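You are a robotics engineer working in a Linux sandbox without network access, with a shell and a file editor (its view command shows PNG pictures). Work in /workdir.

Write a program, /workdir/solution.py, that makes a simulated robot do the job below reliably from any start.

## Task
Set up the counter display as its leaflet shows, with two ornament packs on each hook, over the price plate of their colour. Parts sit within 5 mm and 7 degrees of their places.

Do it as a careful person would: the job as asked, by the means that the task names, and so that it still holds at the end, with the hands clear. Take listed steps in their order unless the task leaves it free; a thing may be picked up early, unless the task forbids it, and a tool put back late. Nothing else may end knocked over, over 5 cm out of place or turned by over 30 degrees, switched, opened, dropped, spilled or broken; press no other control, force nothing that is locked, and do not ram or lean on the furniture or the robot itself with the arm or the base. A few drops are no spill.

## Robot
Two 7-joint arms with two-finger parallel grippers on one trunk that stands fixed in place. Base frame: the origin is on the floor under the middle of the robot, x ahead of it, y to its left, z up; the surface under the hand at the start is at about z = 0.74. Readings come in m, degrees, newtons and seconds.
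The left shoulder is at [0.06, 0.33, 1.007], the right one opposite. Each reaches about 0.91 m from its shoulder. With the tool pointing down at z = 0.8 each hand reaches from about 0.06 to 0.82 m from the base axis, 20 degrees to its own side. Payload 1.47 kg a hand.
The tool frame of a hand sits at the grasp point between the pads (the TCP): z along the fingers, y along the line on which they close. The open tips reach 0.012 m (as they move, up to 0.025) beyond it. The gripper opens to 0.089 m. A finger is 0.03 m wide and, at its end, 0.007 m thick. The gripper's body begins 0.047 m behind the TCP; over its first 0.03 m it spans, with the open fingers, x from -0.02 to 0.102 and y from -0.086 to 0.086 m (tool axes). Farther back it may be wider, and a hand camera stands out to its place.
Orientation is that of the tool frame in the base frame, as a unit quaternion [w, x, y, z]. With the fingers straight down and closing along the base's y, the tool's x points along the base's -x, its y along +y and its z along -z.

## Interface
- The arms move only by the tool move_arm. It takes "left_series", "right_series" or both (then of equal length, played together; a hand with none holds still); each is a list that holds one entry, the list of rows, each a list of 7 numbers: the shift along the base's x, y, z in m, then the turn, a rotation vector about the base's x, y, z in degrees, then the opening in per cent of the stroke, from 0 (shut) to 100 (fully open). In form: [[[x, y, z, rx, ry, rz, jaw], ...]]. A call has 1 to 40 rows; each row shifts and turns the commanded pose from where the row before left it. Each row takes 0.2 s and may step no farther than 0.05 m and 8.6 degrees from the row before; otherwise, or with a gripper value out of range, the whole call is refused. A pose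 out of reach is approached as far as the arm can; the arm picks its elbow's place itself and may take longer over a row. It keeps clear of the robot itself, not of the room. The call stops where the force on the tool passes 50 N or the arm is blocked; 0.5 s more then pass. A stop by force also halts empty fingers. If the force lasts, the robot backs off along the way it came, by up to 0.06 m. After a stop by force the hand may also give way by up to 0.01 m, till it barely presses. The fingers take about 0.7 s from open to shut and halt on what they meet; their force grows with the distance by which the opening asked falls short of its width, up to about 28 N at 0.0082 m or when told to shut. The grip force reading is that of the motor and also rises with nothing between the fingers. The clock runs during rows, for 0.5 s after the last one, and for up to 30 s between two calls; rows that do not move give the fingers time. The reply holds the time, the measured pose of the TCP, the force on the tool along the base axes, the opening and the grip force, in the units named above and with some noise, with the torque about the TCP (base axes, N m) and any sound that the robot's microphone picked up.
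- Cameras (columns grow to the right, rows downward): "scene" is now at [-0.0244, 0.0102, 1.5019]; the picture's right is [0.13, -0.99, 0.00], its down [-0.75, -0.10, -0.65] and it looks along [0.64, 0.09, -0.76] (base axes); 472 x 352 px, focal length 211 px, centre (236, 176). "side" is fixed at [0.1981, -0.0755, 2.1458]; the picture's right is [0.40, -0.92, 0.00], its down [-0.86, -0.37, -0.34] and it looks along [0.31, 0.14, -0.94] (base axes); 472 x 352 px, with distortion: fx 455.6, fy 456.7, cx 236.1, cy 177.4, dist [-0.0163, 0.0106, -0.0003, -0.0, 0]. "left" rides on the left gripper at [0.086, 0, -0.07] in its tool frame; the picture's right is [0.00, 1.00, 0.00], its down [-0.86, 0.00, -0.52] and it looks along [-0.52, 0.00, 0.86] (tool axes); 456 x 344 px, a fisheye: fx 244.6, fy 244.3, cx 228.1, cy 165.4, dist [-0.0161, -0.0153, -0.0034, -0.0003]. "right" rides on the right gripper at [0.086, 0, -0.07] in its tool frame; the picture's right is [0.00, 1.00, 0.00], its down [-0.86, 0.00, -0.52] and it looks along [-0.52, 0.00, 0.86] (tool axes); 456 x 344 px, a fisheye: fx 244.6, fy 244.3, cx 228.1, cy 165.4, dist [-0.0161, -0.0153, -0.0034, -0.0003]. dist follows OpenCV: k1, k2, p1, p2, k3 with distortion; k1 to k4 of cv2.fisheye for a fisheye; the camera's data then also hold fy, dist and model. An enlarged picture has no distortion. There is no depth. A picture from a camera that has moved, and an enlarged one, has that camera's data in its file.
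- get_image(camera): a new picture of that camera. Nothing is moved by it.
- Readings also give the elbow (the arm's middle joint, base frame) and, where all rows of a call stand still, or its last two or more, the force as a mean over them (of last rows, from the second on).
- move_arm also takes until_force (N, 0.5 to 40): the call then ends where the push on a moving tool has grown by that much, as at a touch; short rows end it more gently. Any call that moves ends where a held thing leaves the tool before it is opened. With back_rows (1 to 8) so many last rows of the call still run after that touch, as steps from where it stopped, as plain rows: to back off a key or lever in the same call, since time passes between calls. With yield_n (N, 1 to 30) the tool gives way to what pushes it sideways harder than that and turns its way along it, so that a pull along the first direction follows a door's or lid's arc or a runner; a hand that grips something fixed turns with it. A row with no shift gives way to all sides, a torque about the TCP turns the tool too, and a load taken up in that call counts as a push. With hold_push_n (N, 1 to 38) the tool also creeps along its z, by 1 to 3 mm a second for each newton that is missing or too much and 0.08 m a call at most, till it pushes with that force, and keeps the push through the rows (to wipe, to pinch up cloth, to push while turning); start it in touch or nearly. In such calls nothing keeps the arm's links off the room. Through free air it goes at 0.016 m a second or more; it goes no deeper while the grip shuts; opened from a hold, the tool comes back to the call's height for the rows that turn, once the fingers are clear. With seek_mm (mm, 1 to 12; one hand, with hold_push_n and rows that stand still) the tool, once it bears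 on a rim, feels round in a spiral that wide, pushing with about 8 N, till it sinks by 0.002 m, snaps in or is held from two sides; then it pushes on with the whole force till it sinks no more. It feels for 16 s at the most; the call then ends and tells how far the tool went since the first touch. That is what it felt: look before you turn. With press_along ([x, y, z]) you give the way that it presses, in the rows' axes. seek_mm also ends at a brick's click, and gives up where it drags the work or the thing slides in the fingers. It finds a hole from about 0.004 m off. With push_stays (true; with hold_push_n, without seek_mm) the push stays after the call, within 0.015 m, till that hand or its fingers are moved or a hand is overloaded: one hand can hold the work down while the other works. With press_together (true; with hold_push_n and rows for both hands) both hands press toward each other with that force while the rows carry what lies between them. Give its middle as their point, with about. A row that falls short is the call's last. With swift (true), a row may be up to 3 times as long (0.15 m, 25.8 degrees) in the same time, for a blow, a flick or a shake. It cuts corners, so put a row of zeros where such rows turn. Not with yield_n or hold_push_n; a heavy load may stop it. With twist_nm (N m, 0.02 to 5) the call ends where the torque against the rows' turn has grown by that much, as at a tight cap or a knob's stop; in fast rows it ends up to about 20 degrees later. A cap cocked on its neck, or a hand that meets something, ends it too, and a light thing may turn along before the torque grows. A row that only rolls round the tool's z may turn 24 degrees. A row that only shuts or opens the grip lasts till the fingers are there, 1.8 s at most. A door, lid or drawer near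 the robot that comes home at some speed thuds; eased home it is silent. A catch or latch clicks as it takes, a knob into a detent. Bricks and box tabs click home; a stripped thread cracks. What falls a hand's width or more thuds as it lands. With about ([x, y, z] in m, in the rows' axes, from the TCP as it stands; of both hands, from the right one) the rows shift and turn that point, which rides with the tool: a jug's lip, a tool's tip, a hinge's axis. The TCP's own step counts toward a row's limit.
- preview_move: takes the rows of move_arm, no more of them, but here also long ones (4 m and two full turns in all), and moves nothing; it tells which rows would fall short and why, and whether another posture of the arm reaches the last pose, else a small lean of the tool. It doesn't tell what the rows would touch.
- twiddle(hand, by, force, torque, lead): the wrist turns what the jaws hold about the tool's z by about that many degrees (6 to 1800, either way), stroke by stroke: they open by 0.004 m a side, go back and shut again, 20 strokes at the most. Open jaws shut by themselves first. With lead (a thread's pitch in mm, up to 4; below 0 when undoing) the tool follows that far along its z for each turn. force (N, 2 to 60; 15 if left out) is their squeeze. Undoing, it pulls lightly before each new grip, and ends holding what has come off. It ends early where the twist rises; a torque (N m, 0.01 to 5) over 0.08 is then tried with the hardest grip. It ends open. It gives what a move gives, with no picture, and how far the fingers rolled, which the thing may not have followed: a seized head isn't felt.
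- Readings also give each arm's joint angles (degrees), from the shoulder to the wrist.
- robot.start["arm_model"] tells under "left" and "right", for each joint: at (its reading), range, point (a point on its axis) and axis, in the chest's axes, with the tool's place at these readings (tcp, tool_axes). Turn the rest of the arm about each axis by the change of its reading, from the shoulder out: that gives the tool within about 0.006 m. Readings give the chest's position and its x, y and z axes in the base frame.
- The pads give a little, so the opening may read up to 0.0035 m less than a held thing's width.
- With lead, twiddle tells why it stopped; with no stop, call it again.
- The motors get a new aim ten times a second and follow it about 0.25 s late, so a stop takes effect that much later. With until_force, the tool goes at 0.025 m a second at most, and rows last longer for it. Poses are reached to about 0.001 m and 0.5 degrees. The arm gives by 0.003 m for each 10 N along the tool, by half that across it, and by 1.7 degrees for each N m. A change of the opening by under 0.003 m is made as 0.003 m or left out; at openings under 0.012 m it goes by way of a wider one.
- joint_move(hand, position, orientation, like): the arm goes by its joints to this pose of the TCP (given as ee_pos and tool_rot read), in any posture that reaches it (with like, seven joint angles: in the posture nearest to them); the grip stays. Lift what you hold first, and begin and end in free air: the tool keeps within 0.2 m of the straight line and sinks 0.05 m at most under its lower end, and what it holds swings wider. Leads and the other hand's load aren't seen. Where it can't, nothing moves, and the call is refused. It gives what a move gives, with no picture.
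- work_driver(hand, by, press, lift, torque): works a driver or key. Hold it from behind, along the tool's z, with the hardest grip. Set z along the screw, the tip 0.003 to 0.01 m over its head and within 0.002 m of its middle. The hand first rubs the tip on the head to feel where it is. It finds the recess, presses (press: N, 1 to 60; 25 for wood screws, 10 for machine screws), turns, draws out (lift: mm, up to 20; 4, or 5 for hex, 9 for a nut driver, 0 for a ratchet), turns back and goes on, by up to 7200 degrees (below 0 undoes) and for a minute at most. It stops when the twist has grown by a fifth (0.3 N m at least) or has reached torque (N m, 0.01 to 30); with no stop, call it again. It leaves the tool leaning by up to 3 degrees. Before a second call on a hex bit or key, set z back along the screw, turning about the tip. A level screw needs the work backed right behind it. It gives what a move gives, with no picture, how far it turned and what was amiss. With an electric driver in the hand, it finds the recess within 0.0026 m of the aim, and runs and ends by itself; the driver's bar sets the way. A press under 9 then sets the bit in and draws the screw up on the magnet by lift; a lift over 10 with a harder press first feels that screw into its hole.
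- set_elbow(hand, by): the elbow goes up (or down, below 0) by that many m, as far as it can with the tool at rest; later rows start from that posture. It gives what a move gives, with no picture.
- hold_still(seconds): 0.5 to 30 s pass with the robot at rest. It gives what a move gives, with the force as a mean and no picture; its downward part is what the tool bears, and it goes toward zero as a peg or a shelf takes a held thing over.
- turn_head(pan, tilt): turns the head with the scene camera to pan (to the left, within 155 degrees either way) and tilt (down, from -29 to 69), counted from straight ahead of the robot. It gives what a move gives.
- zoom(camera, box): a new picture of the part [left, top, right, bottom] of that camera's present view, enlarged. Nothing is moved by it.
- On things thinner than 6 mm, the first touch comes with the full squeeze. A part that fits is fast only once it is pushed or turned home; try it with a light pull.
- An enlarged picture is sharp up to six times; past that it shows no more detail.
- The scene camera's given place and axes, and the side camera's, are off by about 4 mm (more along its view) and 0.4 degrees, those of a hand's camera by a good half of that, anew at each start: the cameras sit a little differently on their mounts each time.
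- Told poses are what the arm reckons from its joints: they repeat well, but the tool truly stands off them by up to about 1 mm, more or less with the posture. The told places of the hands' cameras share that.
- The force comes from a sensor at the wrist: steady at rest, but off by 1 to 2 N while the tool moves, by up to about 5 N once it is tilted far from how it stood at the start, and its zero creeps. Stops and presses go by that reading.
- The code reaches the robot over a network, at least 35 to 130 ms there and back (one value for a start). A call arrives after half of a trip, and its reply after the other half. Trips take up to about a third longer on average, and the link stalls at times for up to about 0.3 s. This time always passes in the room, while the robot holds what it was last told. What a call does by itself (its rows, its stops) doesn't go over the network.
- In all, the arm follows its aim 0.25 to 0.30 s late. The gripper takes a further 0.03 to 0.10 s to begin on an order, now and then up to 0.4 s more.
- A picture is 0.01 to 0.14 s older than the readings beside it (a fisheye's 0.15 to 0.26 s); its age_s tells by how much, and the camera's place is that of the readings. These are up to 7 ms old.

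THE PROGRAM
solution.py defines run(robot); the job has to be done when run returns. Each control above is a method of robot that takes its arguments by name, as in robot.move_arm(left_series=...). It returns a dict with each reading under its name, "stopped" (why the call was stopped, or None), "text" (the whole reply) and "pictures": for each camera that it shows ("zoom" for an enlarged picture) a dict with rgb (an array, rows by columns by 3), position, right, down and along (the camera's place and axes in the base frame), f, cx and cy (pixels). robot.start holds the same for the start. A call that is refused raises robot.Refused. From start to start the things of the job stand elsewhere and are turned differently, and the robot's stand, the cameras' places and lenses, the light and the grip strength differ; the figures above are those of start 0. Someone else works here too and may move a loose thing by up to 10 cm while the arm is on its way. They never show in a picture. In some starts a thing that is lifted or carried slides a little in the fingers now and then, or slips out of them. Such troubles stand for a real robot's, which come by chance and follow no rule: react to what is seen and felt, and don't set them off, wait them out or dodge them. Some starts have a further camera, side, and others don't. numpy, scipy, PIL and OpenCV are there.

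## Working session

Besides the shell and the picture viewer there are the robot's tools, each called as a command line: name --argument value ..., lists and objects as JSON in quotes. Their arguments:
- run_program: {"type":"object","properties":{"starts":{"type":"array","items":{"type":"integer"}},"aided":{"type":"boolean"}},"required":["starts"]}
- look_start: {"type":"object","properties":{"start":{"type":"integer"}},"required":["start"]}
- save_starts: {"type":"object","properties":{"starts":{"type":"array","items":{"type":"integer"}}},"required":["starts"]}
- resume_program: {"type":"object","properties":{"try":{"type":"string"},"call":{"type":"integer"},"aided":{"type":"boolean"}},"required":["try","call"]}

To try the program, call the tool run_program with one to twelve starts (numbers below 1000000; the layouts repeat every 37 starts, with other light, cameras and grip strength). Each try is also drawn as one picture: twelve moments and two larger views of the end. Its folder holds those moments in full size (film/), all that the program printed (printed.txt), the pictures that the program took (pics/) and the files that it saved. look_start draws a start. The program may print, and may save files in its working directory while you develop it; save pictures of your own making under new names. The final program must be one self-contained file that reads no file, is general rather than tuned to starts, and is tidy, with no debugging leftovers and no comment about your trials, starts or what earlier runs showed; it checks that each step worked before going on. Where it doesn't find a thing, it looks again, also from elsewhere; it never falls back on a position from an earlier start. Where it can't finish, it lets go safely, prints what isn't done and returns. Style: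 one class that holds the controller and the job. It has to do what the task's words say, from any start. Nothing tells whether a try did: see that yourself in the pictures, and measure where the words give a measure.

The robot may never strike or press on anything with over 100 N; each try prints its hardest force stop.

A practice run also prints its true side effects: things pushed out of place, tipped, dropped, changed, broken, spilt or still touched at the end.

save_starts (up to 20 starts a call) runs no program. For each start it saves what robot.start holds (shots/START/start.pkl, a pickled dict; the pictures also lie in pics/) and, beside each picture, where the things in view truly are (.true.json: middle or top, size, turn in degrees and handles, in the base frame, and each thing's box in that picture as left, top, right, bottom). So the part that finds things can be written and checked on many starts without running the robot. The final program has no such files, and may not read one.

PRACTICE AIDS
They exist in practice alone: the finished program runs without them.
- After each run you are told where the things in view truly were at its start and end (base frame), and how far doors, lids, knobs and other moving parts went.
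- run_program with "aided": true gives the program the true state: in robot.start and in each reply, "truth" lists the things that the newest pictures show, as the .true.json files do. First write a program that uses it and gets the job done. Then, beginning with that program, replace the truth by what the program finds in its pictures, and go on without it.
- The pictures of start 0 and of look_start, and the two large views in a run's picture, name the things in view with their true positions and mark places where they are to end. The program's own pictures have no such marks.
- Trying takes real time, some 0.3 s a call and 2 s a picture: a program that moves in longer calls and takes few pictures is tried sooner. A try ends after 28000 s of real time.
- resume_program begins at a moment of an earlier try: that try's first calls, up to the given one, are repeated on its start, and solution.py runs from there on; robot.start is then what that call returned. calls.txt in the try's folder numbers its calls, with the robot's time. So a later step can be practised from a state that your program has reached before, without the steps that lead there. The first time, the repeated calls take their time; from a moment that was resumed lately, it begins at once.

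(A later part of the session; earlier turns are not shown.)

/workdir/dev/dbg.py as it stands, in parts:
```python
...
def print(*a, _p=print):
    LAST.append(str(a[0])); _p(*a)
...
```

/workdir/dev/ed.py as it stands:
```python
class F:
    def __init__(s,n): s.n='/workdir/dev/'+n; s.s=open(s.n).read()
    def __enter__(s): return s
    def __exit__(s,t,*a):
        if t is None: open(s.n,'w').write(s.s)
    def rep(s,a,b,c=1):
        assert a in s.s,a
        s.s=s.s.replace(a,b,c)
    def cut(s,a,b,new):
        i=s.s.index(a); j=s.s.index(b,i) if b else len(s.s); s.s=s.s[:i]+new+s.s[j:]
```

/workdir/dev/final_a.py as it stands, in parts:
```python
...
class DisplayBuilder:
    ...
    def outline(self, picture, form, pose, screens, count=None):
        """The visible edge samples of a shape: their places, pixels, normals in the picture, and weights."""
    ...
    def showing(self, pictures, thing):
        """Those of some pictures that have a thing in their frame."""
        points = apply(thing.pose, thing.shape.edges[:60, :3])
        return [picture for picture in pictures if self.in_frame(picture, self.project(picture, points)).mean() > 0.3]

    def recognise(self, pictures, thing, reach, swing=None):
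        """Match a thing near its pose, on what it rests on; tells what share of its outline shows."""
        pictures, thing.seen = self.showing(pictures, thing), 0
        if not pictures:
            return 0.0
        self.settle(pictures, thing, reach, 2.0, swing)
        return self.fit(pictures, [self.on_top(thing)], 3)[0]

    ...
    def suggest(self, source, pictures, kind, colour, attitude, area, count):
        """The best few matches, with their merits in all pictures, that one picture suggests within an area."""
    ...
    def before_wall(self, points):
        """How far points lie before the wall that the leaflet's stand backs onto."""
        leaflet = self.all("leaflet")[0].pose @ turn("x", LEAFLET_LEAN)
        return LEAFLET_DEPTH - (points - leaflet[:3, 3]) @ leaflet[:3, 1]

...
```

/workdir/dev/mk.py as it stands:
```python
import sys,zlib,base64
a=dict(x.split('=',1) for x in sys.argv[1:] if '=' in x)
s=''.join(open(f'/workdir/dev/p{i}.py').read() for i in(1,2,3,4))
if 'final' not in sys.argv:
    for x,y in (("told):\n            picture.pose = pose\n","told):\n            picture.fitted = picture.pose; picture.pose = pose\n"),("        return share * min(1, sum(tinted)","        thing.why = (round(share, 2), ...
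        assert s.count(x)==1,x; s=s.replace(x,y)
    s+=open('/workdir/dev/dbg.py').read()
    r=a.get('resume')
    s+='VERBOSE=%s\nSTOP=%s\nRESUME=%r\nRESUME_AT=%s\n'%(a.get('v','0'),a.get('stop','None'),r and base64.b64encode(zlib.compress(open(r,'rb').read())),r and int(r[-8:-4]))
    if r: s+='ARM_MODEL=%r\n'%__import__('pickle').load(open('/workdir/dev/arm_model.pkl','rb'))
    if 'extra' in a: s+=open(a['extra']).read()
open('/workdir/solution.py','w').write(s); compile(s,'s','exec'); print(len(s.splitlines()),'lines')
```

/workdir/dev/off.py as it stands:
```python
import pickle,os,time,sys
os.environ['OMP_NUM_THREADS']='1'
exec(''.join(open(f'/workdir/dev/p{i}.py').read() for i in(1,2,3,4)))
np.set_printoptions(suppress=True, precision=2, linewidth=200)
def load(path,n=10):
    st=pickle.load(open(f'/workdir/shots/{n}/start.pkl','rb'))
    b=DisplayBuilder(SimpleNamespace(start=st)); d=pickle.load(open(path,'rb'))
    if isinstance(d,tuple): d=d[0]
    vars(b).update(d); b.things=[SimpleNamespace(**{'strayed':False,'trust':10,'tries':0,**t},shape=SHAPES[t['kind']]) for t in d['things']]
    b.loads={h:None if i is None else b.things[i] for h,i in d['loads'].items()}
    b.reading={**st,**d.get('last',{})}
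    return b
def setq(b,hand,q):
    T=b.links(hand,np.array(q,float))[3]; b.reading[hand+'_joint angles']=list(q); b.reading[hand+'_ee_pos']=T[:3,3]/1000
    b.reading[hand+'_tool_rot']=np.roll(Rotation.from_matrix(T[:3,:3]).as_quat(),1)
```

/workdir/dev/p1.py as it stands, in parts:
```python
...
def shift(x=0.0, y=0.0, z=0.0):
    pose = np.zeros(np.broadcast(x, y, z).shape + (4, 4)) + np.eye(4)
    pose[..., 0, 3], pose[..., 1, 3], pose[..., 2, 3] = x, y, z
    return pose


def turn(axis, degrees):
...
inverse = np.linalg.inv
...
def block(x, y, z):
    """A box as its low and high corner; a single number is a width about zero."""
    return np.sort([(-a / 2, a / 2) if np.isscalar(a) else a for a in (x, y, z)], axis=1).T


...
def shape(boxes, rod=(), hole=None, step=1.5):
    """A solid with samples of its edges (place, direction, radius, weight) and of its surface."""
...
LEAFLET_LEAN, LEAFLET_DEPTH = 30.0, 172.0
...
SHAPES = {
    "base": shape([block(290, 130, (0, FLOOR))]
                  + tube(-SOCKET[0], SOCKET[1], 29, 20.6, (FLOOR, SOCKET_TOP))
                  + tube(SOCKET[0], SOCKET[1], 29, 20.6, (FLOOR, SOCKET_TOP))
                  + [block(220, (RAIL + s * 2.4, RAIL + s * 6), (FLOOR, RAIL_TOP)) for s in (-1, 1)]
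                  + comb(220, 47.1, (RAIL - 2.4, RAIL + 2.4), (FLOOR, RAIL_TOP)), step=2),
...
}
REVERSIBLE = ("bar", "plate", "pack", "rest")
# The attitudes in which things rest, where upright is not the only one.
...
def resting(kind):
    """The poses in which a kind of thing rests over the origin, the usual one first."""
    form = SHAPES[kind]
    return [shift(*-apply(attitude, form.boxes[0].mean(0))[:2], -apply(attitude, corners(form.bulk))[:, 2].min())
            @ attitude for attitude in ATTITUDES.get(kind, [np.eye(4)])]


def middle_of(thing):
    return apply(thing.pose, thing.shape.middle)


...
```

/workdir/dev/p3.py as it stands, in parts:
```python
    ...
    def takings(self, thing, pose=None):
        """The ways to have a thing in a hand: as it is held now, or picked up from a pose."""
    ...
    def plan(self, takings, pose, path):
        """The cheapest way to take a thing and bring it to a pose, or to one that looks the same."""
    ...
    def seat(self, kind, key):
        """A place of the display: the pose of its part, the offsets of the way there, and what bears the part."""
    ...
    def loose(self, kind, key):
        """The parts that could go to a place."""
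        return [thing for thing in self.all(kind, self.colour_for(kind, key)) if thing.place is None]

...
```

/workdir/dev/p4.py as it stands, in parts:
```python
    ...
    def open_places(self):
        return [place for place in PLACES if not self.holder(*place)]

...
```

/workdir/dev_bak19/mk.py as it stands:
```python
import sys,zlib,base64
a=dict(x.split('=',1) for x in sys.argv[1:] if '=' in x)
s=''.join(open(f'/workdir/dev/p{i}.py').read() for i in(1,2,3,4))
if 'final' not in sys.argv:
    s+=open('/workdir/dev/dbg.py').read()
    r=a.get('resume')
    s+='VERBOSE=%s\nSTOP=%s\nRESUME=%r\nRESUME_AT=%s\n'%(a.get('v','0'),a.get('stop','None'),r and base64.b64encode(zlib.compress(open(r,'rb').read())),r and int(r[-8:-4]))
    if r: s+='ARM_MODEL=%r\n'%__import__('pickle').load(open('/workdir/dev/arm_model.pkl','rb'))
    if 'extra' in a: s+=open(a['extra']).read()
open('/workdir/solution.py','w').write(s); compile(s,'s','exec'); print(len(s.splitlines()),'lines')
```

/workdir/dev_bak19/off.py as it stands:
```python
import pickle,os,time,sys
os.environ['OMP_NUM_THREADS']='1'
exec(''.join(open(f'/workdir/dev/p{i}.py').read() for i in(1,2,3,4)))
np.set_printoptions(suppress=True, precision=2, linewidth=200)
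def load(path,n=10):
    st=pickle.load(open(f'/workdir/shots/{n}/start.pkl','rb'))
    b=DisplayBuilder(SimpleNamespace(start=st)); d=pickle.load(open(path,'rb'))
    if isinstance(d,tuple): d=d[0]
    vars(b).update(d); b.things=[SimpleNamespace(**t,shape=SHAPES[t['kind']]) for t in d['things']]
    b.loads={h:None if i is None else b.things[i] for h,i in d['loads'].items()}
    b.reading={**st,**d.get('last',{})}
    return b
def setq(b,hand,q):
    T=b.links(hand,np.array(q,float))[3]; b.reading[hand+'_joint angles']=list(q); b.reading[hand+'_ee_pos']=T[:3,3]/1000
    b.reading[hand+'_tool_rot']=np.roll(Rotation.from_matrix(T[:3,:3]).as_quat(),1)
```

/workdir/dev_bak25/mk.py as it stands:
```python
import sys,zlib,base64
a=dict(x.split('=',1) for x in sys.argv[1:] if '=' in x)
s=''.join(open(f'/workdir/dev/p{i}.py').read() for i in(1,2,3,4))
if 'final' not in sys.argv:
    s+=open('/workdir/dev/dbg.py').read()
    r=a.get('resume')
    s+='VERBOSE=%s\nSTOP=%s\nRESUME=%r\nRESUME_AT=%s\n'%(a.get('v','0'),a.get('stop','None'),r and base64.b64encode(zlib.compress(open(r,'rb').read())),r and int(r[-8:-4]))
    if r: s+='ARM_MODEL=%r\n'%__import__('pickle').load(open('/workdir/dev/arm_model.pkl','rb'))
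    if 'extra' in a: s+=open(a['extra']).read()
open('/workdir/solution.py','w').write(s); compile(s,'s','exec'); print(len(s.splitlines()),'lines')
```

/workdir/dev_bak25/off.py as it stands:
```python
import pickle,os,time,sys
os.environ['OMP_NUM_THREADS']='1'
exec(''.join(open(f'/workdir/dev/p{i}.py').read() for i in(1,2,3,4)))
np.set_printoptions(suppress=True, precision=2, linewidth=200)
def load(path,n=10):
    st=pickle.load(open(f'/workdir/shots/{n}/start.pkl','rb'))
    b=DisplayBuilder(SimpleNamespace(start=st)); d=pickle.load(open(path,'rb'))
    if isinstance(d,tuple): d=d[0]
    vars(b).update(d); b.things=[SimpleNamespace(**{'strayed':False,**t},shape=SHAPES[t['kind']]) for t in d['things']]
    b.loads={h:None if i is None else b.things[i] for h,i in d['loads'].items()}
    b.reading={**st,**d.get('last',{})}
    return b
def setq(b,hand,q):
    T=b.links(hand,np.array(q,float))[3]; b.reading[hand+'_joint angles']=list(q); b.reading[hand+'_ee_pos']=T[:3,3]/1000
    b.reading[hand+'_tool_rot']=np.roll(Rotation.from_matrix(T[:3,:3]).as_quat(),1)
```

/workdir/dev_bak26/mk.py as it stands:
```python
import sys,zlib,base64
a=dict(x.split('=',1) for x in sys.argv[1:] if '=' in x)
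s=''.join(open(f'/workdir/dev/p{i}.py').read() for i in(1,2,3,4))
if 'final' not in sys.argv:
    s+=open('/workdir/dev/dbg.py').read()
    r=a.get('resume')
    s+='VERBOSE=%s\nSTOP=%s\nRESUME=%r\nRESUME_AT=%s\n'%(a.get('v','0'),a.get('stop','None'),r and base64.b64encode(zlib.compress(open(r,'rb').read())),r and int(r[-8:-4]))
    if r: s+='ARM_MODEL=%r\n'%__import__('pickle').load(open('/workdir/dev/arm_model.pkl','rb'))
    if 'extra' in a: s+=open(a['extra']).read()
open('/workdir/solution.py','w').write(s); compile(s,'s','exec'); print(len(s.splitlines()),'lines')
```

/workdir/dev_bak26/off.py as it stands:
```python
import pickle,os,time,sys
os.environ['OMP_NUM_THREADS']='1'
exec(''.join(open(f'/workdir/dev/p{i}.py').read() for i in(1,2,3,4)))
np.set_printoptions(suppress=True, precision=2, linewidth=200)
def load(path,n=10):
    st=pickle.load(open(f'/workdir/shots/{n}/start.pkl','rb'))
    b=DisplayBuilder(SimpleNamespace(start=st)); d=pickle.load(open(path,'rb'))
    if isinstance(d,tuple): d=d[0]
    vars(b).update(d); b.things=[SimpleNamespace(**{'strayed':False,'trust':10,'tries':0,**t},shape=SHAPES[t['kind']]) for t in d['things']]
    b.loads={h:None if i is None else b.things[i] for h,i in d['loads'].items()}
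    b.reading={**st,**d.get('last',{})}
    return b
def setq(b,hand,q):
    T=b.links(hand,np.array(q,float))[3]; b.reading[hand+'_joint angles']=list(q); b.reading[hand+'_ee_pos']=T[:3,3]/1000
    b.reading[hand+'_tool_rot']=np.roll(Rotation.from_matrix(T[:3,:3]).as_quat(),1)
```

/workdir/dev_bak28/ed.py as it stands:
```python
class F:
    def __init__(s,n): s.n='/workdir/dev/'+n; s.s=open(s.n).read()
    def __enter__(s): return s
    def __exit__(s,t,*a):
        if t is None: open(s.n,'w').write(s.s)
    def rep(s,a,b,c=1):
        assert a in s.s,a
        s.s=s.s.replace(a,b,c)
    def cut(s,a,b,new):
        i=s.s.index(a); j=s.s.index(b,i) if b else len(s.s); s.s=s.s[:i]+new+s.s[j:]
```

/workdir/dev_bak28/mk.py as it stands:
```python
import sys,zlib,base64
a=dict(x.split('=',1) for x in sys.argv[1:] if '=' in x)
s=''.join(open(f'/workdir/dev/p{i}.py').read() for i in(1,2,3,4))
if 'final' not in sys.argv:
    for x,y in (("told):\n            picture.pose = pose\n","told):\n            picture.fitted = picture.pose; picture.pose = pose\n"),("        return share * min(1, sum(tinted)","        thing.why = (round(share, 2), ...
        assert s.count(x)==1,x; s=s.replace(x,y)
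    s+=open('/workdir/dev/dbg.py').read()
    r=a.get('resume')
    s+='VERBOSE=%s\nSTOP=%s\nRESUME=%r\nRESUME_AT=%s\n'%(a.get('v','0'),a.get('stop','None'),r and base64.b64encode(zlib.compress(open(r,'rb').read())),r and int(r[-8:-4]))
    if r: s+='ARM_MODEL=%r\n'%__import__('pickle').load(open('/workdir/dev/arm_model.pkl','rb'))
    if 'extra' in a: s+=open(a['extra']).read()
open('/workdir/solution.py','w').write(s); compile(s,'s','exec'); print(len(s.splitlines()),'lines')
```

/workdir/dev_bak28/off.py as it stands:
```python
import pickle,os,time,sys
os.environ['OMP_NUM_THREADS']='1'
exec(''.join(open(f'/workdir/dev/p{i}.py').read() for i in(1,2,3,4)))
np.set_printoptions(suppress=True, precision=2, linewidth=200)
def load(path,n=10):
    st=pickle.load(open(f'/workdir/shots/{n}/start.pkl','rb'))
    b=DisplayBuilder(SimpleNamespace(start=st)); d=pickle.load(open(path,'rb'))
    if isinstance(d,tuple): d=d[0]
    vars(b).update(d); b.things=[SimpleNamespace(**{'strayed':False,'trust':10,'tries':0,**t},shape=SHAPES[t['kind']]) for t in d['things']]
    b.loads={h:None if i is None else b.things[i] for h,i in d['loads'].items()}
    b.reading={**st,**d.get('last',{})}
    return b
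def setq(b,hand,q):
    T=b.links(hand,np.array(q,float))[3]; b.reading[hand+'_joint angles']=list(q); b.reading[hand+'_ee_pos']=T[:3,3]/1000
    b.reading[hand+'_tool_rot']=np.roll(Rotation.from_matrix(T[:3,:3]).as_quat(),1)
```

```bash
cd /workdir; cat > dev/t_lf3.py <<'E'
exec(open('/workdir/dev/off.py').read())
import glob
old=SHAPES['leaflet']; new=shape([block(428,(0,1),(0,305))],step=3)
runs=(sorted(glob.glob('/workdir/runs/031_start*'))+sorted(glob.glob('/workdir/runs/02[78]_start*')))[int(sys.argv[1])::2]
for r in runs:
    f=sorted(glob.glob(r+'/search*.pkl'))[1]; d=pickle.load(open(f,'rb')); b=load(f)
    S=[SimpleNamespace(**{**x,'image':x['image'].astype(np.float32),'maps':{}}) for x in d[1]]
    rest=b.things[1:]; b.things=[]; SHAPES['leaflet']=old
    L=b.suggest(S[0],S[:1],'leaflet','white',resting('leaflet')[0],lambda sp:sp[:,0]>450,7)[0][1]; b.things=[L]+rest
    s0=b.recognise(S[:1],L,20); P0=L.pose; F=P0@turn('x',30); out=[]
    for form,dz in((old,0),(new,0),(new,2)):
        L.shape=form; L.pose=shift(z=dz)@P0; s=b.recognise(S,L,16)
        out.append('%.2f %s'%(s,np.round((inverse(F)@L.pose)[:2,3],0)))
    print(r[-12:],len(S),len(b.showing(S,L)),'pan %.2f x%d'%(s0,P0[0,3]),' | '.join(out),flush=True)
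E
(python3 dev/t_lf3.py 0 > /tmp/a.txt 2>&1 & python3 dev/t_lf3.py 1 > /tmp/b.txt 2>&1; wait); cat /tmp/a.txt /tmp/b.txt
```

```text
031_start187 5 4 pan 0.98 x708 0.65 [0. 1.] | 0.46 [  4. -13.] | 0.59 [ -9. -17.]
s/031_start2 5 4 pan 0.98 x706 0.82 [ 2. -2.] | 0.67 [ -8. -15.] | 0.68 [ -7. -15.]
027_start123 5 5 pan 0.98 x817 0.69 [-2.  0.] | 0.64 [ -2. -14.] | 0.61 [ -5. -14.]
027_start127 5 4 pan 0.98 x816 0.75 [2. 1.] | 0.67 [  8. -17.] | 0.65 [  9. -18.]
027_start129 5 3 pan 0.98 x802 0.69 [ 1. -2.] | 0.61 [  6. -18.] | 0.56 [  7. -16.]
027_start133 5 4 pan 0.97 x860 0.61 [ 1. -1.] | 0.62 [ -5. -14.] | 0.66 [ -3. -13.]
028_start136 5 4 pan 0.98 x810 0.76 [-1. -0.] | 0.68 [ 16. -17.] | 0.68 [ 16. -16.]
028_start138 5 3 pan 0.96 x818 0.80 [3. 1.] | 0.69 [  3. -17.] | 0.69 [  3. -17.]
028_start140 5 4 pan 0.98 x803 0.71 [-1. -1.] | 0.58 [ -4. -15.] | 0.67 [-14. -15.]
028_start142 5 3 pan 0.97 x816 0.65 [ 1. -2.] | 0.57 [  5. -15.] | 0.62 [  5. -16.]
031_start189 5 3 pan 0.98 x753 0.72 [-1.  1.] | 0.63 [  1. -15.] | 0.70 [-10. -15.]
s/031_start7 5 2 pan 0.96 x709 0.81 [-2. -1.] | 0.69 [-12. -15.] | 0.59 [-1. -0.]
027_start126 5 3 pan 0.98 x813 0.90 [ 2. -1.] | 0.73 [  2. -18.] | 0.73 [  2. -17.]
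027_start128 5 3 pan 0.91 x789 0.81 [ 1. -0.] | 0.72 [  1. -18.] | 0.70 [  1. -18.]
027_start131 5 3 pan 0.98 x797 0.69 [-2. -1.] | 0.57 [  1. -13.] | 0.59 [  0. -16.]
027_start134 5 4 pan 0.98 x821 0.68 [4. 0.] | 0.71 [  3. -16.] | 0.72 [  4. -16.]
028_start137 5 4 pan 0.97 x707 0.67 [-2. -1.] | 0.58 [  1. -12.] | 0.59 [ 10. -15.]
028_start139 5 3 pan 0.96 x764 0.66 [-1. -2.] | 0.72 [  4. -12.] | 0.66 [  4. -11.]
028_start141 5 4 pan 0.98 x693 0.75 [-2. -1.] | 0.66 [ -3. -15.] | 0.59 [-2. -1.]
028_start143 5 3 pan 0.93 x811 0.65 [-0.  1.] | 0.62 [ -3. -10.] | 0.55 [ -3. -13.]
```

```bash
cd /workdir/dev; python3 - <<'E'
from ed import F
with F('p1.py') as f:
    f.rep('''REVERSIBLE = (''','''# The leaflet is found by its printed frame; the board to keep clear of stands a little before that outline.
SHAPES["leaflet"].cloud = shape([block(428, (-10, -9), (-3, 302))], step=3).cloud
REVERSIBLE = (''')
E
cat > t_lf4.py <<'E'
exec(open('/workdir/dev/off.py').read())
import glob,re
new=SHAPES['leaflet'].cloud; old=shape([block(428,(0,1),(0,297))],step=3).cloud
best={}
for r in sorted(glob.glob('/workdir/runs/02[1-8]_start*')):
    n=len(glob.glob(r+'/state*.pkl'))
    if n>=15: best[int(r.split('start')[1])%37]=r
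for lay in sorted(best)[int(sys.argv[1])::2]:
    out=[]; seen=set()
    for f in sorted(glob.glob(best[lay]+'/state*.pkl')):
        b=load(f); b.visits=[]; b.wary=True
        if any(b.loads.values()) or not b.open_places() or len(b.open_places()) in seen: continue
        seen.add(len(b.open_places())); kind,key=b.open_places()[0]
        for t in b.things:
            if t.kind=='bar': t.colour='steel'
        parts=b.loose(kind,key); pose,path,_=b.seat(kind,key)
        if not parts: continue
        gap=min(b.before_wall(np.array([middle_of(p) for p in parts]+[pose[:3,3]])))-LEAFLET_DEPTH
        if gap>130: continue
        c=[]
        for SHAPES['leaflet'].cloud in(old,new): c.append(min(b.plan(b.takings(p),pose,path).cost for p in parts))
        if not abs(c[1]-c[0])<.5 and not np.isinf(c[0]): out.append('%s %.1f>%.1f'%(kind,*c))
    print(lay,out,end='; ',flush=True)
E
cd ..; (timeout 560 python3 dev/t_lf4.py 0 > /tmp/a.txt 2>&1 & timeout 560 python3 dev/t_lf4.py 1 > /tmp/b.txt 2>&1; wait); cat /tmp/a.txt; echo; cat /tmp/b.txt
```

```text
2 []; 4 []; 6 []; 8 []; 
3 []; 5 []; 7 []; 
```

```bash
cd /workdir/dev; grep "^==" ../runs/031_start187/log.txt | head -5; n=$(grep "^==.*bar 0" ../runs/031_start187/log.txt | head -1 | sed 's/== #\([0-9]*\).*/\1/'); python3 mk.py resume=/workdir/runs/031_start187/state$(printf %04d $n).pkl "stop=('hook','red')"
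```

```text
== #76 t87 cpu73 real223 upright -1
== #134 t209 cpu90 real384 upright 1
== #166 t273 cpu103 real471 bar 0
== #205 t341 cpu118 real573 hook blue
== #240 t405 cpu132 real656 hook red
2226 lines
```

resume_program --try "030_start187" --call 156

```text
start 187: the program ran to its end; ended at 936 s after 237 calls; force stops 0; side effects: stand bar is still touched; picture: runs/033_start187/film.png
truly, at the start (base frame, m): display base middle [0.51, -0.063, 0.763], turned -92.0 degrees; slotted upright middle [0.648, 0.198, 0.82], turned -93.0 degrees; slotted upright middle [0.645, 0.128, 0.82], turned 87.0 degrees; notched crossbar middle [0.389, -0.146, 0.755], turned -92.0 degrees; bar hook middle [0.636, -0.04, 0.755], turned -160.0 degrees; snowflake ornament pack middle [0.488, -0.314, 0.778], turned 155.0 degrees; snowflake ornament pack middle [0.644, -0.299, 0.778], turned -152.0 degrees; price plate middle [0.562, 0.168, 0.76], turned -93.0 degrees; bar hook middle [0.399, 0.077, 0.755], turned -6.0 degrees; penguin ornament pack middle [0.363, -0.369, 0.778], turned -141.0 degrees; penguin ornament pack middle [0.476, -0.417, 0.778], turned -25.0 degrees; price plate middle [0.602, 0.166, 0.76], turned -93.0 degrees; bar hook middle [0.466, 0.298, 0.755], turned -130.0 degrees; star ornament pack middle [0.569, -0.294, 0.778], turned -105.0 degrees; star ornament pack middle [0.338, -0.29, 0.778], turned 61.0 degrees; price plate middle [0.522, 0.17, 0.76], turned -93.0 degrees
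truly, at the end (base frame, m): display base middle [0.51, -0.063, 0.763], turned -92.0 degrees; slotted upright middle [0.545, -0.192, 0.827], turned 88.0 degrees; slotted upright middle [0.556, 0.063, 0.827], turned -92.0 degrees; notched crossbar middle [0.671, -0.406, 0.771], turned 175.0 degrees; bar hook middle [0.636, -0.04, 0.755], turned -160.0 degrees; snowflake ornament pack middle [0.488, -0.314, 0.778], turned 155.0 degrees; snowflake ornament pack middle [0.644, -0.299, 0.778], turned -152.0 degrees; price plate middle [0.562, 0.168, 0.76], turned -93.0 degrees; bar hook middle [0.399, 0.077, 0.755], turned -6.0 degrees; penguin ornament pack middle [0.363, -0.369, 0.778], turned -141.0 degrees; penguin ornament pack middle [0.476, -0.417, 0.778], turned -25.0 degrees; price plate middle [0.602, 0.166, 0.76], turned -93.0 degrees; bar hook middle [0.466, 0.298, 0.755], turned -130.0 degrees; star ornament pack middle [0.569, -0.294, 0.778], turned -105.0 degrees; star ornament pack middle [0.338, -0.29, 0.778], turned 61.0 degrees; price plate middle [0.522, 0.17, 0.76], turned -93.0 degrees
Setback: the bar is not where it was.
Setback: there is no free way for the right arm.
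Setback: the right hand missed the bar.
Setback: there is no free way for the right arm.
Setback: there is no free way for the right arm.
END #403 pics 76 t936 cpu391 real979
```

```bash
cd /workdir; cut -c1-190 runs/033_start187/log.txt | awk '/^END/{print;exit} {print}' | head -60; cd dev; python3 mk.py extra=drop.txt "stop=('hook','red')"
```

```text
== #169 t292 cpu15 real17 bar 0
 pick left bar [ 389. -146.  744.] w 6 tilt 0 cost 2.2 tcp [-0.  0. 33.]
  fit o15 bar 0.31/0.45 [ 0.3 -2.1 -0.  -0.   0.  -0.4] wob [0.1]
** #175 SETBACK Setback: the bar is not where it was. [[388.0, -146.0, 846.0], [299.0, -618.0, 1082.0]]
  fit o16 base 0.90/0.69 [-0.   0.1  0.  -0.   0.   0. ] ; upright 0.86/0.61 [-0.4  0.   0.  -0.  -0.  -0.4] ; upright 0.94/0.60 [-0.5  0.   0.   0.1 -0.  -0.1] wob [1.2]
  misfit [] True
search o17 missing [('bar', 'steel')] weak []
  fit o18 bar 0.44/0.62 [-0.1 -2.1  0.   0.5 -0.   0.1] wob [0.6]
  PIN o19 bar [525. -15. 755.] -> [525. -15. 755.] up [0.   1.   0.02] merit 0.85 cpu 23
== #204 t354 cpu60 real109 bar 0
 pick right bar [514. -15. 755.] w 22 tilt 30 cost 13.9 tcp [-80.  25.  11.]
  fit o20 bar 0.87/0.28 [-1.  -0.   0.3 -0.  -0.1 -0. ] wob [1.6]
   #211 stop1.5 7.8 
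   #213 grip r 0 22.0 28.1
** #215 SETBACK Setback: there is no free way for the right arm. [[300.0, 618.0, 1082.0], [480.0, -118.0, 825.0]]
  carry 4 top 983 
  fit o21 base 0.91/0.69 [ 0.1  0.2  0.  -0.   0.   0. ] ; upright 0.87/0.61 [-0.5  0.   0.   0.   0.  -0.3] ; upright 0.89/0.28 [-0.4  0.1  0.   0.2 -0.1  0.2] wob [1.3]
  misfit [] True
search o22 missing [] weak []
== #234 t476 cpu139 real308 bar 0
  fit o23 bar 0.69/0.78 [-0.4 -1.3  1.   0.  -0.8  0.6] wob [1.1 2.4]
  SLIDE 9.1
  fit o24 bar 0.72/0.29 [-2.8 -0.   0.1 -0.   0.3  0. ] wob [3.2]
== #256 t546 cpu170 real402 bar 0
 pick right bar [ 673. -409.  747.] w 22 tilt 30 cost 12.4 tcp [-80.  25.  11.]
  fit o25 bar 0.81/0.28 [ 1.3  0.  -0.3 -0.   0.1  0. ] wob [1.3]
   #263 stop1.5 4.2 
   #265 grip r 0 18.0 28.0
** #267 SETBACK Setback: the right hand missed the bar. [[299.0, 619.0, 1082.0], [717.0, -402.0, 832.0]]
  fit o26 base 0.91/0.69 [ 0.1  0.   0.  -0.   0.   0. ] ; upright 0.86/0.61 [-0.5  0.   0.   0.  -0.  -0.3] ; upright 0.92/0.60 [-0.4  0.   0.   0.1 -0.  -0. ] wob [1.1]
  misfit [] True
search o27 missing [('bar', 'steel')] weak []
  fit o28 bar 0.39/0.62 [-0.1 -1.7  0.1  2.8 -0.  -0.2] wob [0.7]
  PIN o29 bar [ 677. -396.  743.] -> [ 676. -395.  742.] up [-0. -1.  0.] merit 0.86 cpu 13
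== #292 t615 cpu210 real498 bar 0
 pick right bar [ 675. -406.  743.] w 22 tilt 30 cost 19.7 tcp [ 85. -28.  11.]
  fit o30 bar 0.84/0.27 [ 1.2  0.  -1.  -0.  -0.7  0. ] wob [0.4]
   #299 stop1.5 5.5 
   #301 grip r 0 22.0 27.8
  carry 7 top 921 
  fit o31 bar 0.74/0.70 [-0.8  0.1 -0.  -0.1  0.4 -0.1] wob [2.  0.6]
  SLIDE 24.9
== #319 t694 cpu231 real589 bar 0
  carry 7 top 1016 
  fit o32 bar 0.50/0.67 [ 2.2  0.   0.9 -0.   0.5 -0.5] wob [2.2 1.7]
  fit o33 bar 0.71/0.65 [-0.6  5.   2.  -0.   1.1 -2.5] wob [1.7 1.4]
   #340 stop2.5 4.9 
  fit o34 bar 0.78/0.40 [ 0.5  0.  -0.  -0.  -0.4  0. ] wob [0.7]
== #350 t783 cpu269 real720 bar 0
 pick right bar [ 675. -393.  743.] w 22 tilt 30 cost 18.8 tcp [ 85. -28.  11.]
  fit o35 bar 0.84/0.29 [ 0.8  0.  -0.6 -0.  -1.  -0. ] wob [0.8]
   #357 stop1.5 5.4 
   #359 grip r 0 22.0 27.8
** #361 SETBACK Setback: there is no free way for the right arm. [[300.0, 619.0, 1083.0], [591.0, -402.0, 808.0]]
  fit o36 base 0.92/0.69 [-0.  -0.1  0.  -0.   0.   0. ] ; upright 0.88/0.61 [-0.4  0.1  0.  -0.  -0.  -0.2] ; upright 0.94/0.60 [-0.4  0.   0.   0.1  0.   0.1] wob [1.]
  misfit [] True
search o37 missing [] weak []
== #374 t848 cpu315 real829 bar 0
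  fit o38 bar 0.87/0.83 [-0.3  2.7  0.9  0.1  0.5 -1.4] wob [0.6 1.1]
   #382 stop2.5 5.1 
2226 lines
```

run_program --starts '[7]'

```text
start 7: the program ran to its end; ended at 1121 s after 505 calls; force stops 0; side effects: none; picture: runs/034_start7/film.png
truly, at the start (base frame, m): display base middle [0.511, -0.086, 0.763], turned -89.0 degrees; slotted upright middle [0.589, 0.216, 0.82], turned -84.0 degrees; slotted upright middle [0.596, 0.147, 0.82], turned 96.0 degrees; notched crossbar middle [0.383, -0.094, 0.755], turned -85.0 degrees; bar hook middle [0.409, 0.183, 0.755], turned 161.0 degrees; snowflake ornament pack middle [0.448, -0.365, 0.778], turned -41.0 degrees; snowflake ornament pack middle [0.655, -0.155, 0.778], turned -114.0 degrees; price plate middle [0.508, 0.173, 0.76], turned -84.0 degrees; bar hook middle [0.37, 0.276, 0.755], turned 104.0 degrees; penguin ornament pack middle [0.357, -0.278, 0.778], turned 152.0 degrees; penguin ornament pack middle [0.517, -0.329, 0.778], turned -93.0 degrees; price plate middle [0.547, 0.177, 0.76], turned -84.0 degrees; bar hook middle [0.686, 0.235, 0.755], turned 13.0 degrees; star ornament pack middle [0.606, -0.267, 0.778], turned -3.0 degrees; star ornament pack middle [0.369, -0.367, 0.778], turned 51.0 degrees; price plate middle [0.468, 0.169, 0.76], turned -84.0 degrees
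truly, at the end (base frame, m): display base middle [0.511, -0.086, 0.763], turned -89.0 degrees; slotted upright middle [0.553, -0.213, 0.827], turned 91.0 degrees; slotted upright middle [0.549, 0.043, 0.827], turned -89.0 degrees; notched crossbar middle [0.475, -0.115, 0.763], turned -87.0 degrees; bar hook middle [0.409, 0.183, 0.755], turned 161.0 degrees; snowflake ornament pack middle [0.448, -0.365, 0.778], turned -41.0 degrees; snowflake ornament pack middle [0.655, -0.155, 0.778], turned -114.0 degrees; price plate middle [0.508, 0.173, 0.76], turned -84.0 degrees; bar hook middle [0.37, 0.276, 0.755], turned 104.0 degrees; penguin ornament pack middle [0.357, -0.278, 0.778], turned 152.0 degrees; penguin ornament pack middle [0.517, -0.329, 0.778], turned -93.0 degrees; price plate middle [0.547, 0.177, 0.76], turned -84.0 degrees; bar hook middle [0.686, 0.235, 0.755], turned 13.0 degrees; star ornament pack middle [0.606, -0.267, 0.778], turned -3.0 degrees; star ornament pack middle [0.369, -0.367, 0.778], turned 51.0 degrees; price plate middle [0.468, 0.169, 0.76], turned -84.0 degrees
Setback: the bar slipped out of the left hand.
Setback: the bar could not be brought to its place from where it was.
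Setback: the bar could not be brought to its place from where it was.
Setback: the bar could not be brought to its place from where it was.
Setback: the bar could not be brought to its place from where it was.
END #505 pics 196 t1121 cpu655 real1481
```

```bash
cd /workdir/dev; ls; cat mk.py; diff <(cat final_a.py) <(python3 - <<'E'
import subprocess
E
) | head -0; for p in p1 p2 p3 p4; do diff /workdir/dev_bak28/$p.py $p.py; done
```

```text
arm_model.pkl
base_lib.py
carry_a.pkl
carry_b.pkl
chk.py
crop.py
dbg.py
dimfit.py
drop.txt
e1.py
e2.py
e3.py
e4.py
e5.py
e6.py
e7.py
ed.py
end29.txt
ends.py
ex1.py
ex2.py
f1.pkl
f2.pkl
f3.pkl
f_a.txt
f_b.txt
feas.py
final_a.py
fit1.py
fit2.py
fit3.py
hb.py
hz1.py
kin.py
meas.py
mk.py
mkdrop.py
mkw.py
mos.py
np_.py
off.py
old
p1.py
p2.py
p3.py
p4.py
pinned.pkl
seq.py
t1.py
t2.py
t_136.py
t_187.py
t_187b.py
t_att.py
t_bar.py
t_bar2.py
t_c2.py
t_carry.py
t_cmk.py
t_drag.py
t_leaf.py
t_leaf2.py
t_leaf3.py
t_lf.py
t_lf2.py
t_lf3.py
t_lf4.py
t_lie.py
t_or.py
t_or2.py
t_or3.py
t_or4.py
t_pin.py
t_red.py
t_red2.py
t_red3.py
t_route.py
t_way.py
tv.py
tvall.sh
x1.py
import sys,zlib,base64
a=dict(x.split('=',1) for x in sys.argv[1:] if '=' in x)
s=''.join(open(f'/workdir/dev/p{i}.py').read() for i in(1,2,3,4))
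if 'final' not in sys.argv:
    for x,y in (("told):\n            picture.pose = pose\n","told):\n            picture.fitted = picture.pose; picture.pose = pose\n"),("        return share * min(1, sum(tinted)","        thing.why = (round(share, 2), round(sum(tinted) / (len(tinted) + 1), 2), round(thing.seen, 2))\n        return share * min(1, sum(tinted)")):
        assert s.count(x)==1,x; s=s.replace(x,y)
    s+=open('/workdir/dev/dbg.py').read()
    r=a.get('resume')
    s+='VERBOSE=%s\nSTOP=%s\nRESUME=%r\nRESUME_AT=%s\n'%(a.get('v','0'),a.get('stop','None'),r and base64.b64encode(zlib.compress(open(r,'rb').read())),r and int(r[-8:-4]))
    if r: s+='ARM_MODEL=%r\n'%__import__('pickle').load(open('/workdir/dev/arm_model.pkl','rb'))
    if 'extra' in a: s+=open(a['extra']).read()
open('/workdir/solution.py','w').write(s); compile(s,'s','exec'); print(len(s.splitlines()),'lines')
192c192
< LEAFLET_STAND = np.array([block(420, (0, 150), (-90, 297))])
---
> LEAFLET_STAND = np.array([block(428, (0, 150), (-90, 297))])
212c212
<     "leaflet": shape([block(420, (0, 1), (0, 297))], step=3),
---
>     "leaflet": shape([block(428, (0, 1), (0, 297))], step=3),
213a214,215
> # The leaflet is found by its printed frame; the board to keep clear of stands a little before that outline.
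> SHAPES["leaflet"].cloud = shape([block(428, (-10, -9), (-3, 302))], step=3).cloud
248a251
> LEAST_TOUCH = {"plate": 4, "bar": 15}  # the area of a pad that has to bear on the narrow sides of these
253c256
< TRIES, TRIES_A_GRIP = 24, 4  # steps that may be spent on one place of the display, and with one grip
---
> TRIES, TRIES_A_GRIP = 32, 4  # steps that may be spent on one place of the display, and with one grip
186c186
<                 zoom = scale * picture.f / (local[:, 2] + offsets[:, 2:])
---
>                 zoom = scale * picture.f / np.maximum(local[:, 2] + offsets[:, 2:], 1)
315c315,316
<         return share * min(1, sum(tinted) / (len(tinted) + 1) / 0.3) * min(1, thing.seen / 0.6)
---
>         in_sight = thing.seen / (0.9 if thing.kind == "leaflet" else 0.6)
>         return share * min(1, sum(tinted) / (len(tinted) + 1) / 0.3) * min(1, in_sight)
501,502c502,503
<     def over_top(self, points, margin=0):
<         """Which points lie over the work top, within its edge by a margin (beyond it, if below 0)."""
---
>     def inset(self, points):
>         """How far points lie within the edge of the work top; below 0 beyond it."""
505c506,509
<         return depth[cells[..., 0], cells[..., 1]] * CELL > margin
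---
>         return depth[cells[..., 0], cells[..., 1]] * CELL
> 
>     def over_top(self, points, margin=0):
>         return self.inset(points) > margin
164c164,166
<         return ((spots[..., 2] - TABLE) / 130) ** 4 + 3 * ~self.over_top(spots, 70) + 3 * (nearest < 90)
---
>         height = (spots[..., 2] - TABLE).clip(0)
>         overboard = np.exp(-self.inset(spots).clip(-20) / (0.45 * height + 10))
>         return (height / 160) ** 4 + 40 * overboard + 3 * (nearest < 90)
243c245
<                 firm = min(map(np.sum, sides)) >= (4 if kind == "plate" else 40)
---
>                 firm = min(map(np.sum, sides)) >= LEAST_TOUCH.get(kind, 40)
646c646
<         while not done and max(steps.values(), default=0) < TRIES:
---
>         while not done and steps[len(self.open_places())] < TRIES:
```

```bash
cd /workdir; ls runs | tail -30; tail -60 runs/034_start7/log.txt
```

```text
028_start137
028_start138
028_start139
028_start140
028_start141
028_start142
028_start143
029_start144
029_start145
029_start146
029_start147
029_start167
029_start169
029_start173
029_start185
030_start186
030_start187
030_start188
030_start189
030_start190
030_start191
030_start192
030_start193
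031_start187
031_start189
031_start2
031_start7
032_start7
033_start187
034_start7
  misfit [] True
search o17 missing [('bar', 'steel')] weak []
  fit o18 bar 0.50/0.63 [-0.3 -2.2 -0.  -0.7 -0.   0. ] wob [0.5]
  PIN o19 bar [ 476. -116.  763.] -> [ 462. -101.  738.] up [-0.08 -0.99  0.11] merit 0.60 cpu 17
  PIN o20 bar [ 476. -116.  763.] -> [455. -96. 747.] up [-0.   -0.95 -0.3 ] merit 0.90 cpu 18
  PIN o21 bar [ 707. -168.  751.] -> [ 707. -178.  734.] up [-0.01  1.    0.06] merit 0.83 cpu 14
  PIN o22 bar [ 474. -115.  763.] -> [453. -99. 744.] up [ 0.01  0.49 -0.87] merit 0.72 cpu 20
  PIN o23 bar [ 707. -168.  751.] -> [ 702. -168.  742.] up [0. 1. 0.] merit 0.69 cpu 15
  ORIENT bar [  0. 180.  -0.] trust 0>4
== #292 t555 cpu267 real745 bar 0
** #292 SETBACK Setback: the bar could not be brought to its place from where it was. [[301.0, 620.0, 1082.0], [654.0, -178.0, 882.0]]
  fit o24 base 0.90/0.70 [ 0.1  0.2  0.  -0.  -0.   0. ] ; upright 0.91/0.62 [-0.4  0.   0.   0.1 -0.  -1.5] ; upright 0.86/0.60 [-0.3  0.   0.  -0.  -0.1 -0.3] wob [1.4]
  misfit [] True
search o25 missing [('bar', 'steel')] weak []
  fit o26 bar 0.49/0.63 [-0.3 -2.5 -0.  -1.7 -0.  -0.1] wob [0.6]
  PIN o27 bar [327. 594. 751.] -> [298. 580. 736.] up [-0.13  0.39 -0.91] merit 0.33 cpu 13
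  PIN o28 bar [736. 643. 743.] -> [748. 662. 751.] up [ 0.68  0.65 -0.35] merit 0.49 cpu 12
  PIN o29 bar [ 701. -171.  751.] -> [ 701. -170.  742.] up [ 0.    0.98 -0.19] merit 0.75 cpu 15
  trust 0>4
  ORIENT bar [  0. 180.   0.] trust 4>30
== #366 t759 cpu390 real999 bar 0
** #366 SETBACK Setback: the bar could not be brought to its place from where it was. [[300.0, 619.0, 1082.0], [621.0, -132.0, 851.0]]
  fit o30 base 0.90/0.70 [ 0.1  0.2  0.  -0.  -0.   0. ] ; upright 0.91/0.62 [-0.4  0.  -0.   0.1 -0.  -1.5] ; upright 0.86/0.60 [-0.3  0.   0.  -0.  -0.1 -0.3] wob [1.4]
  misfit [] True
search o31 missing [('bar', 'steel')] weak []
  fit o32 bar 0.51/0.63 [-0.3 -2.  -0.  -1.2 -0.   0. ] wob [0.5]
  PIN o33 bar [ 701. -169.  751.] -> [ 701. -181.  740.] up [-0.    0.98 -0.18] merit 0.66 cpu 17
  ORIENT bar [ -0. 180.   0.] trust 0>12
== #418 t900 cpu480 real1173 bar 0
** #418 SETBACK Setback: the bar could not be brought to its place from where it was. [[300.0, 619.0, 1082.0], [655.0, -322.0, 892.0]]
  fit o34 base 0.89/0.70 [ 0.1  0.2  0.  -0.  -0.   0. ] ; upright 0.91/0.62 [-0.4  0.   0.   0.1 -0.  -1.6] ; upright 0.86/0.60 [-0.3  0.   0.  -0.  -0.1 -0.3] wob [1.3]
  misfit [] True
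search o35 missing [('bar', 'steel')] weak []
  fit o36 bar 0.51/0.63 [-0.3 -2.1 -0.  -1.  -0.   0. ] wob [0.5]
  PIN o37 bar [ 753. -491.  743.] -> [ 729. -481.  734.] up [-0.   0.6 -0.8] merit 0.73 cpu 13
  PIN o38 bar [472. -84. 755.] -> [ 459. -101.  743.] up [-0.03  0.99 -0.1 ] merit 0.62 cpu 22
  PIN o39 bar [705. -40. 743.] -> [705. -41. 741.] up [0.01 1.   0.06] merit 0.71 cpu 16
  ORIENT bar [  0. 180.  -0.] trust 0>30
== #505 t1121 cpu638 real1464 bar 0
** #505 SETBACK Setback: the bar could not be brought to its place from where it was. [[299.0, 619.0, 1082.0], [677.0, -144.0, 923.0]]
END #505 pics 196 t1121 cpu655 real1481
{'joint_move': (179, 549), 'turn_head': (5, 3), 'get_image': (5, 2), 'zoom': (191, 100), 'hold_still': (76, 53), 'move_arm': (48, 120)}
   leaflet white None [ 785.  -106.   868.9] -90.7
   base white None [514.3 -85.5 763.1] -89.1
   rack wood None [534.4 175.3 752.5] -84.0
   rest wood None [385.9 -94.1 745.5] 95.8
   pack blue None [ 449.7 -365.7  778. ] 139.5
   pack blue None [ 656.6 -155.7  778. ] 65.7
   pack red None [ 519.7 -329.2  778. ] 87.8
   pack red None [ 358.2 -278.2  778. ] 152.3
   pack green None [ 607.6 -267.3  778. ] 177.1
   pack green None [ 368.9 -366.3  778. ] 50.7
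   upright pale 1 [ 556.1 -212.8  827. ] 90.6
   upright pale -1 [552.2  43.1 827. ] -90.7
   plate blue None [507.4 172.9 760. ] 95.9
   plate red None [547.3 177.  760. ] 96.0
   plate green None [467.6 168.8 760. ] 95.8
   hook dark None [398.3 150.9 755.1] 161.5
   hook dark None [336.6 267.9 755.1] 104.8
   hook dark None [678.1 268.1 755.1] 12.8
```

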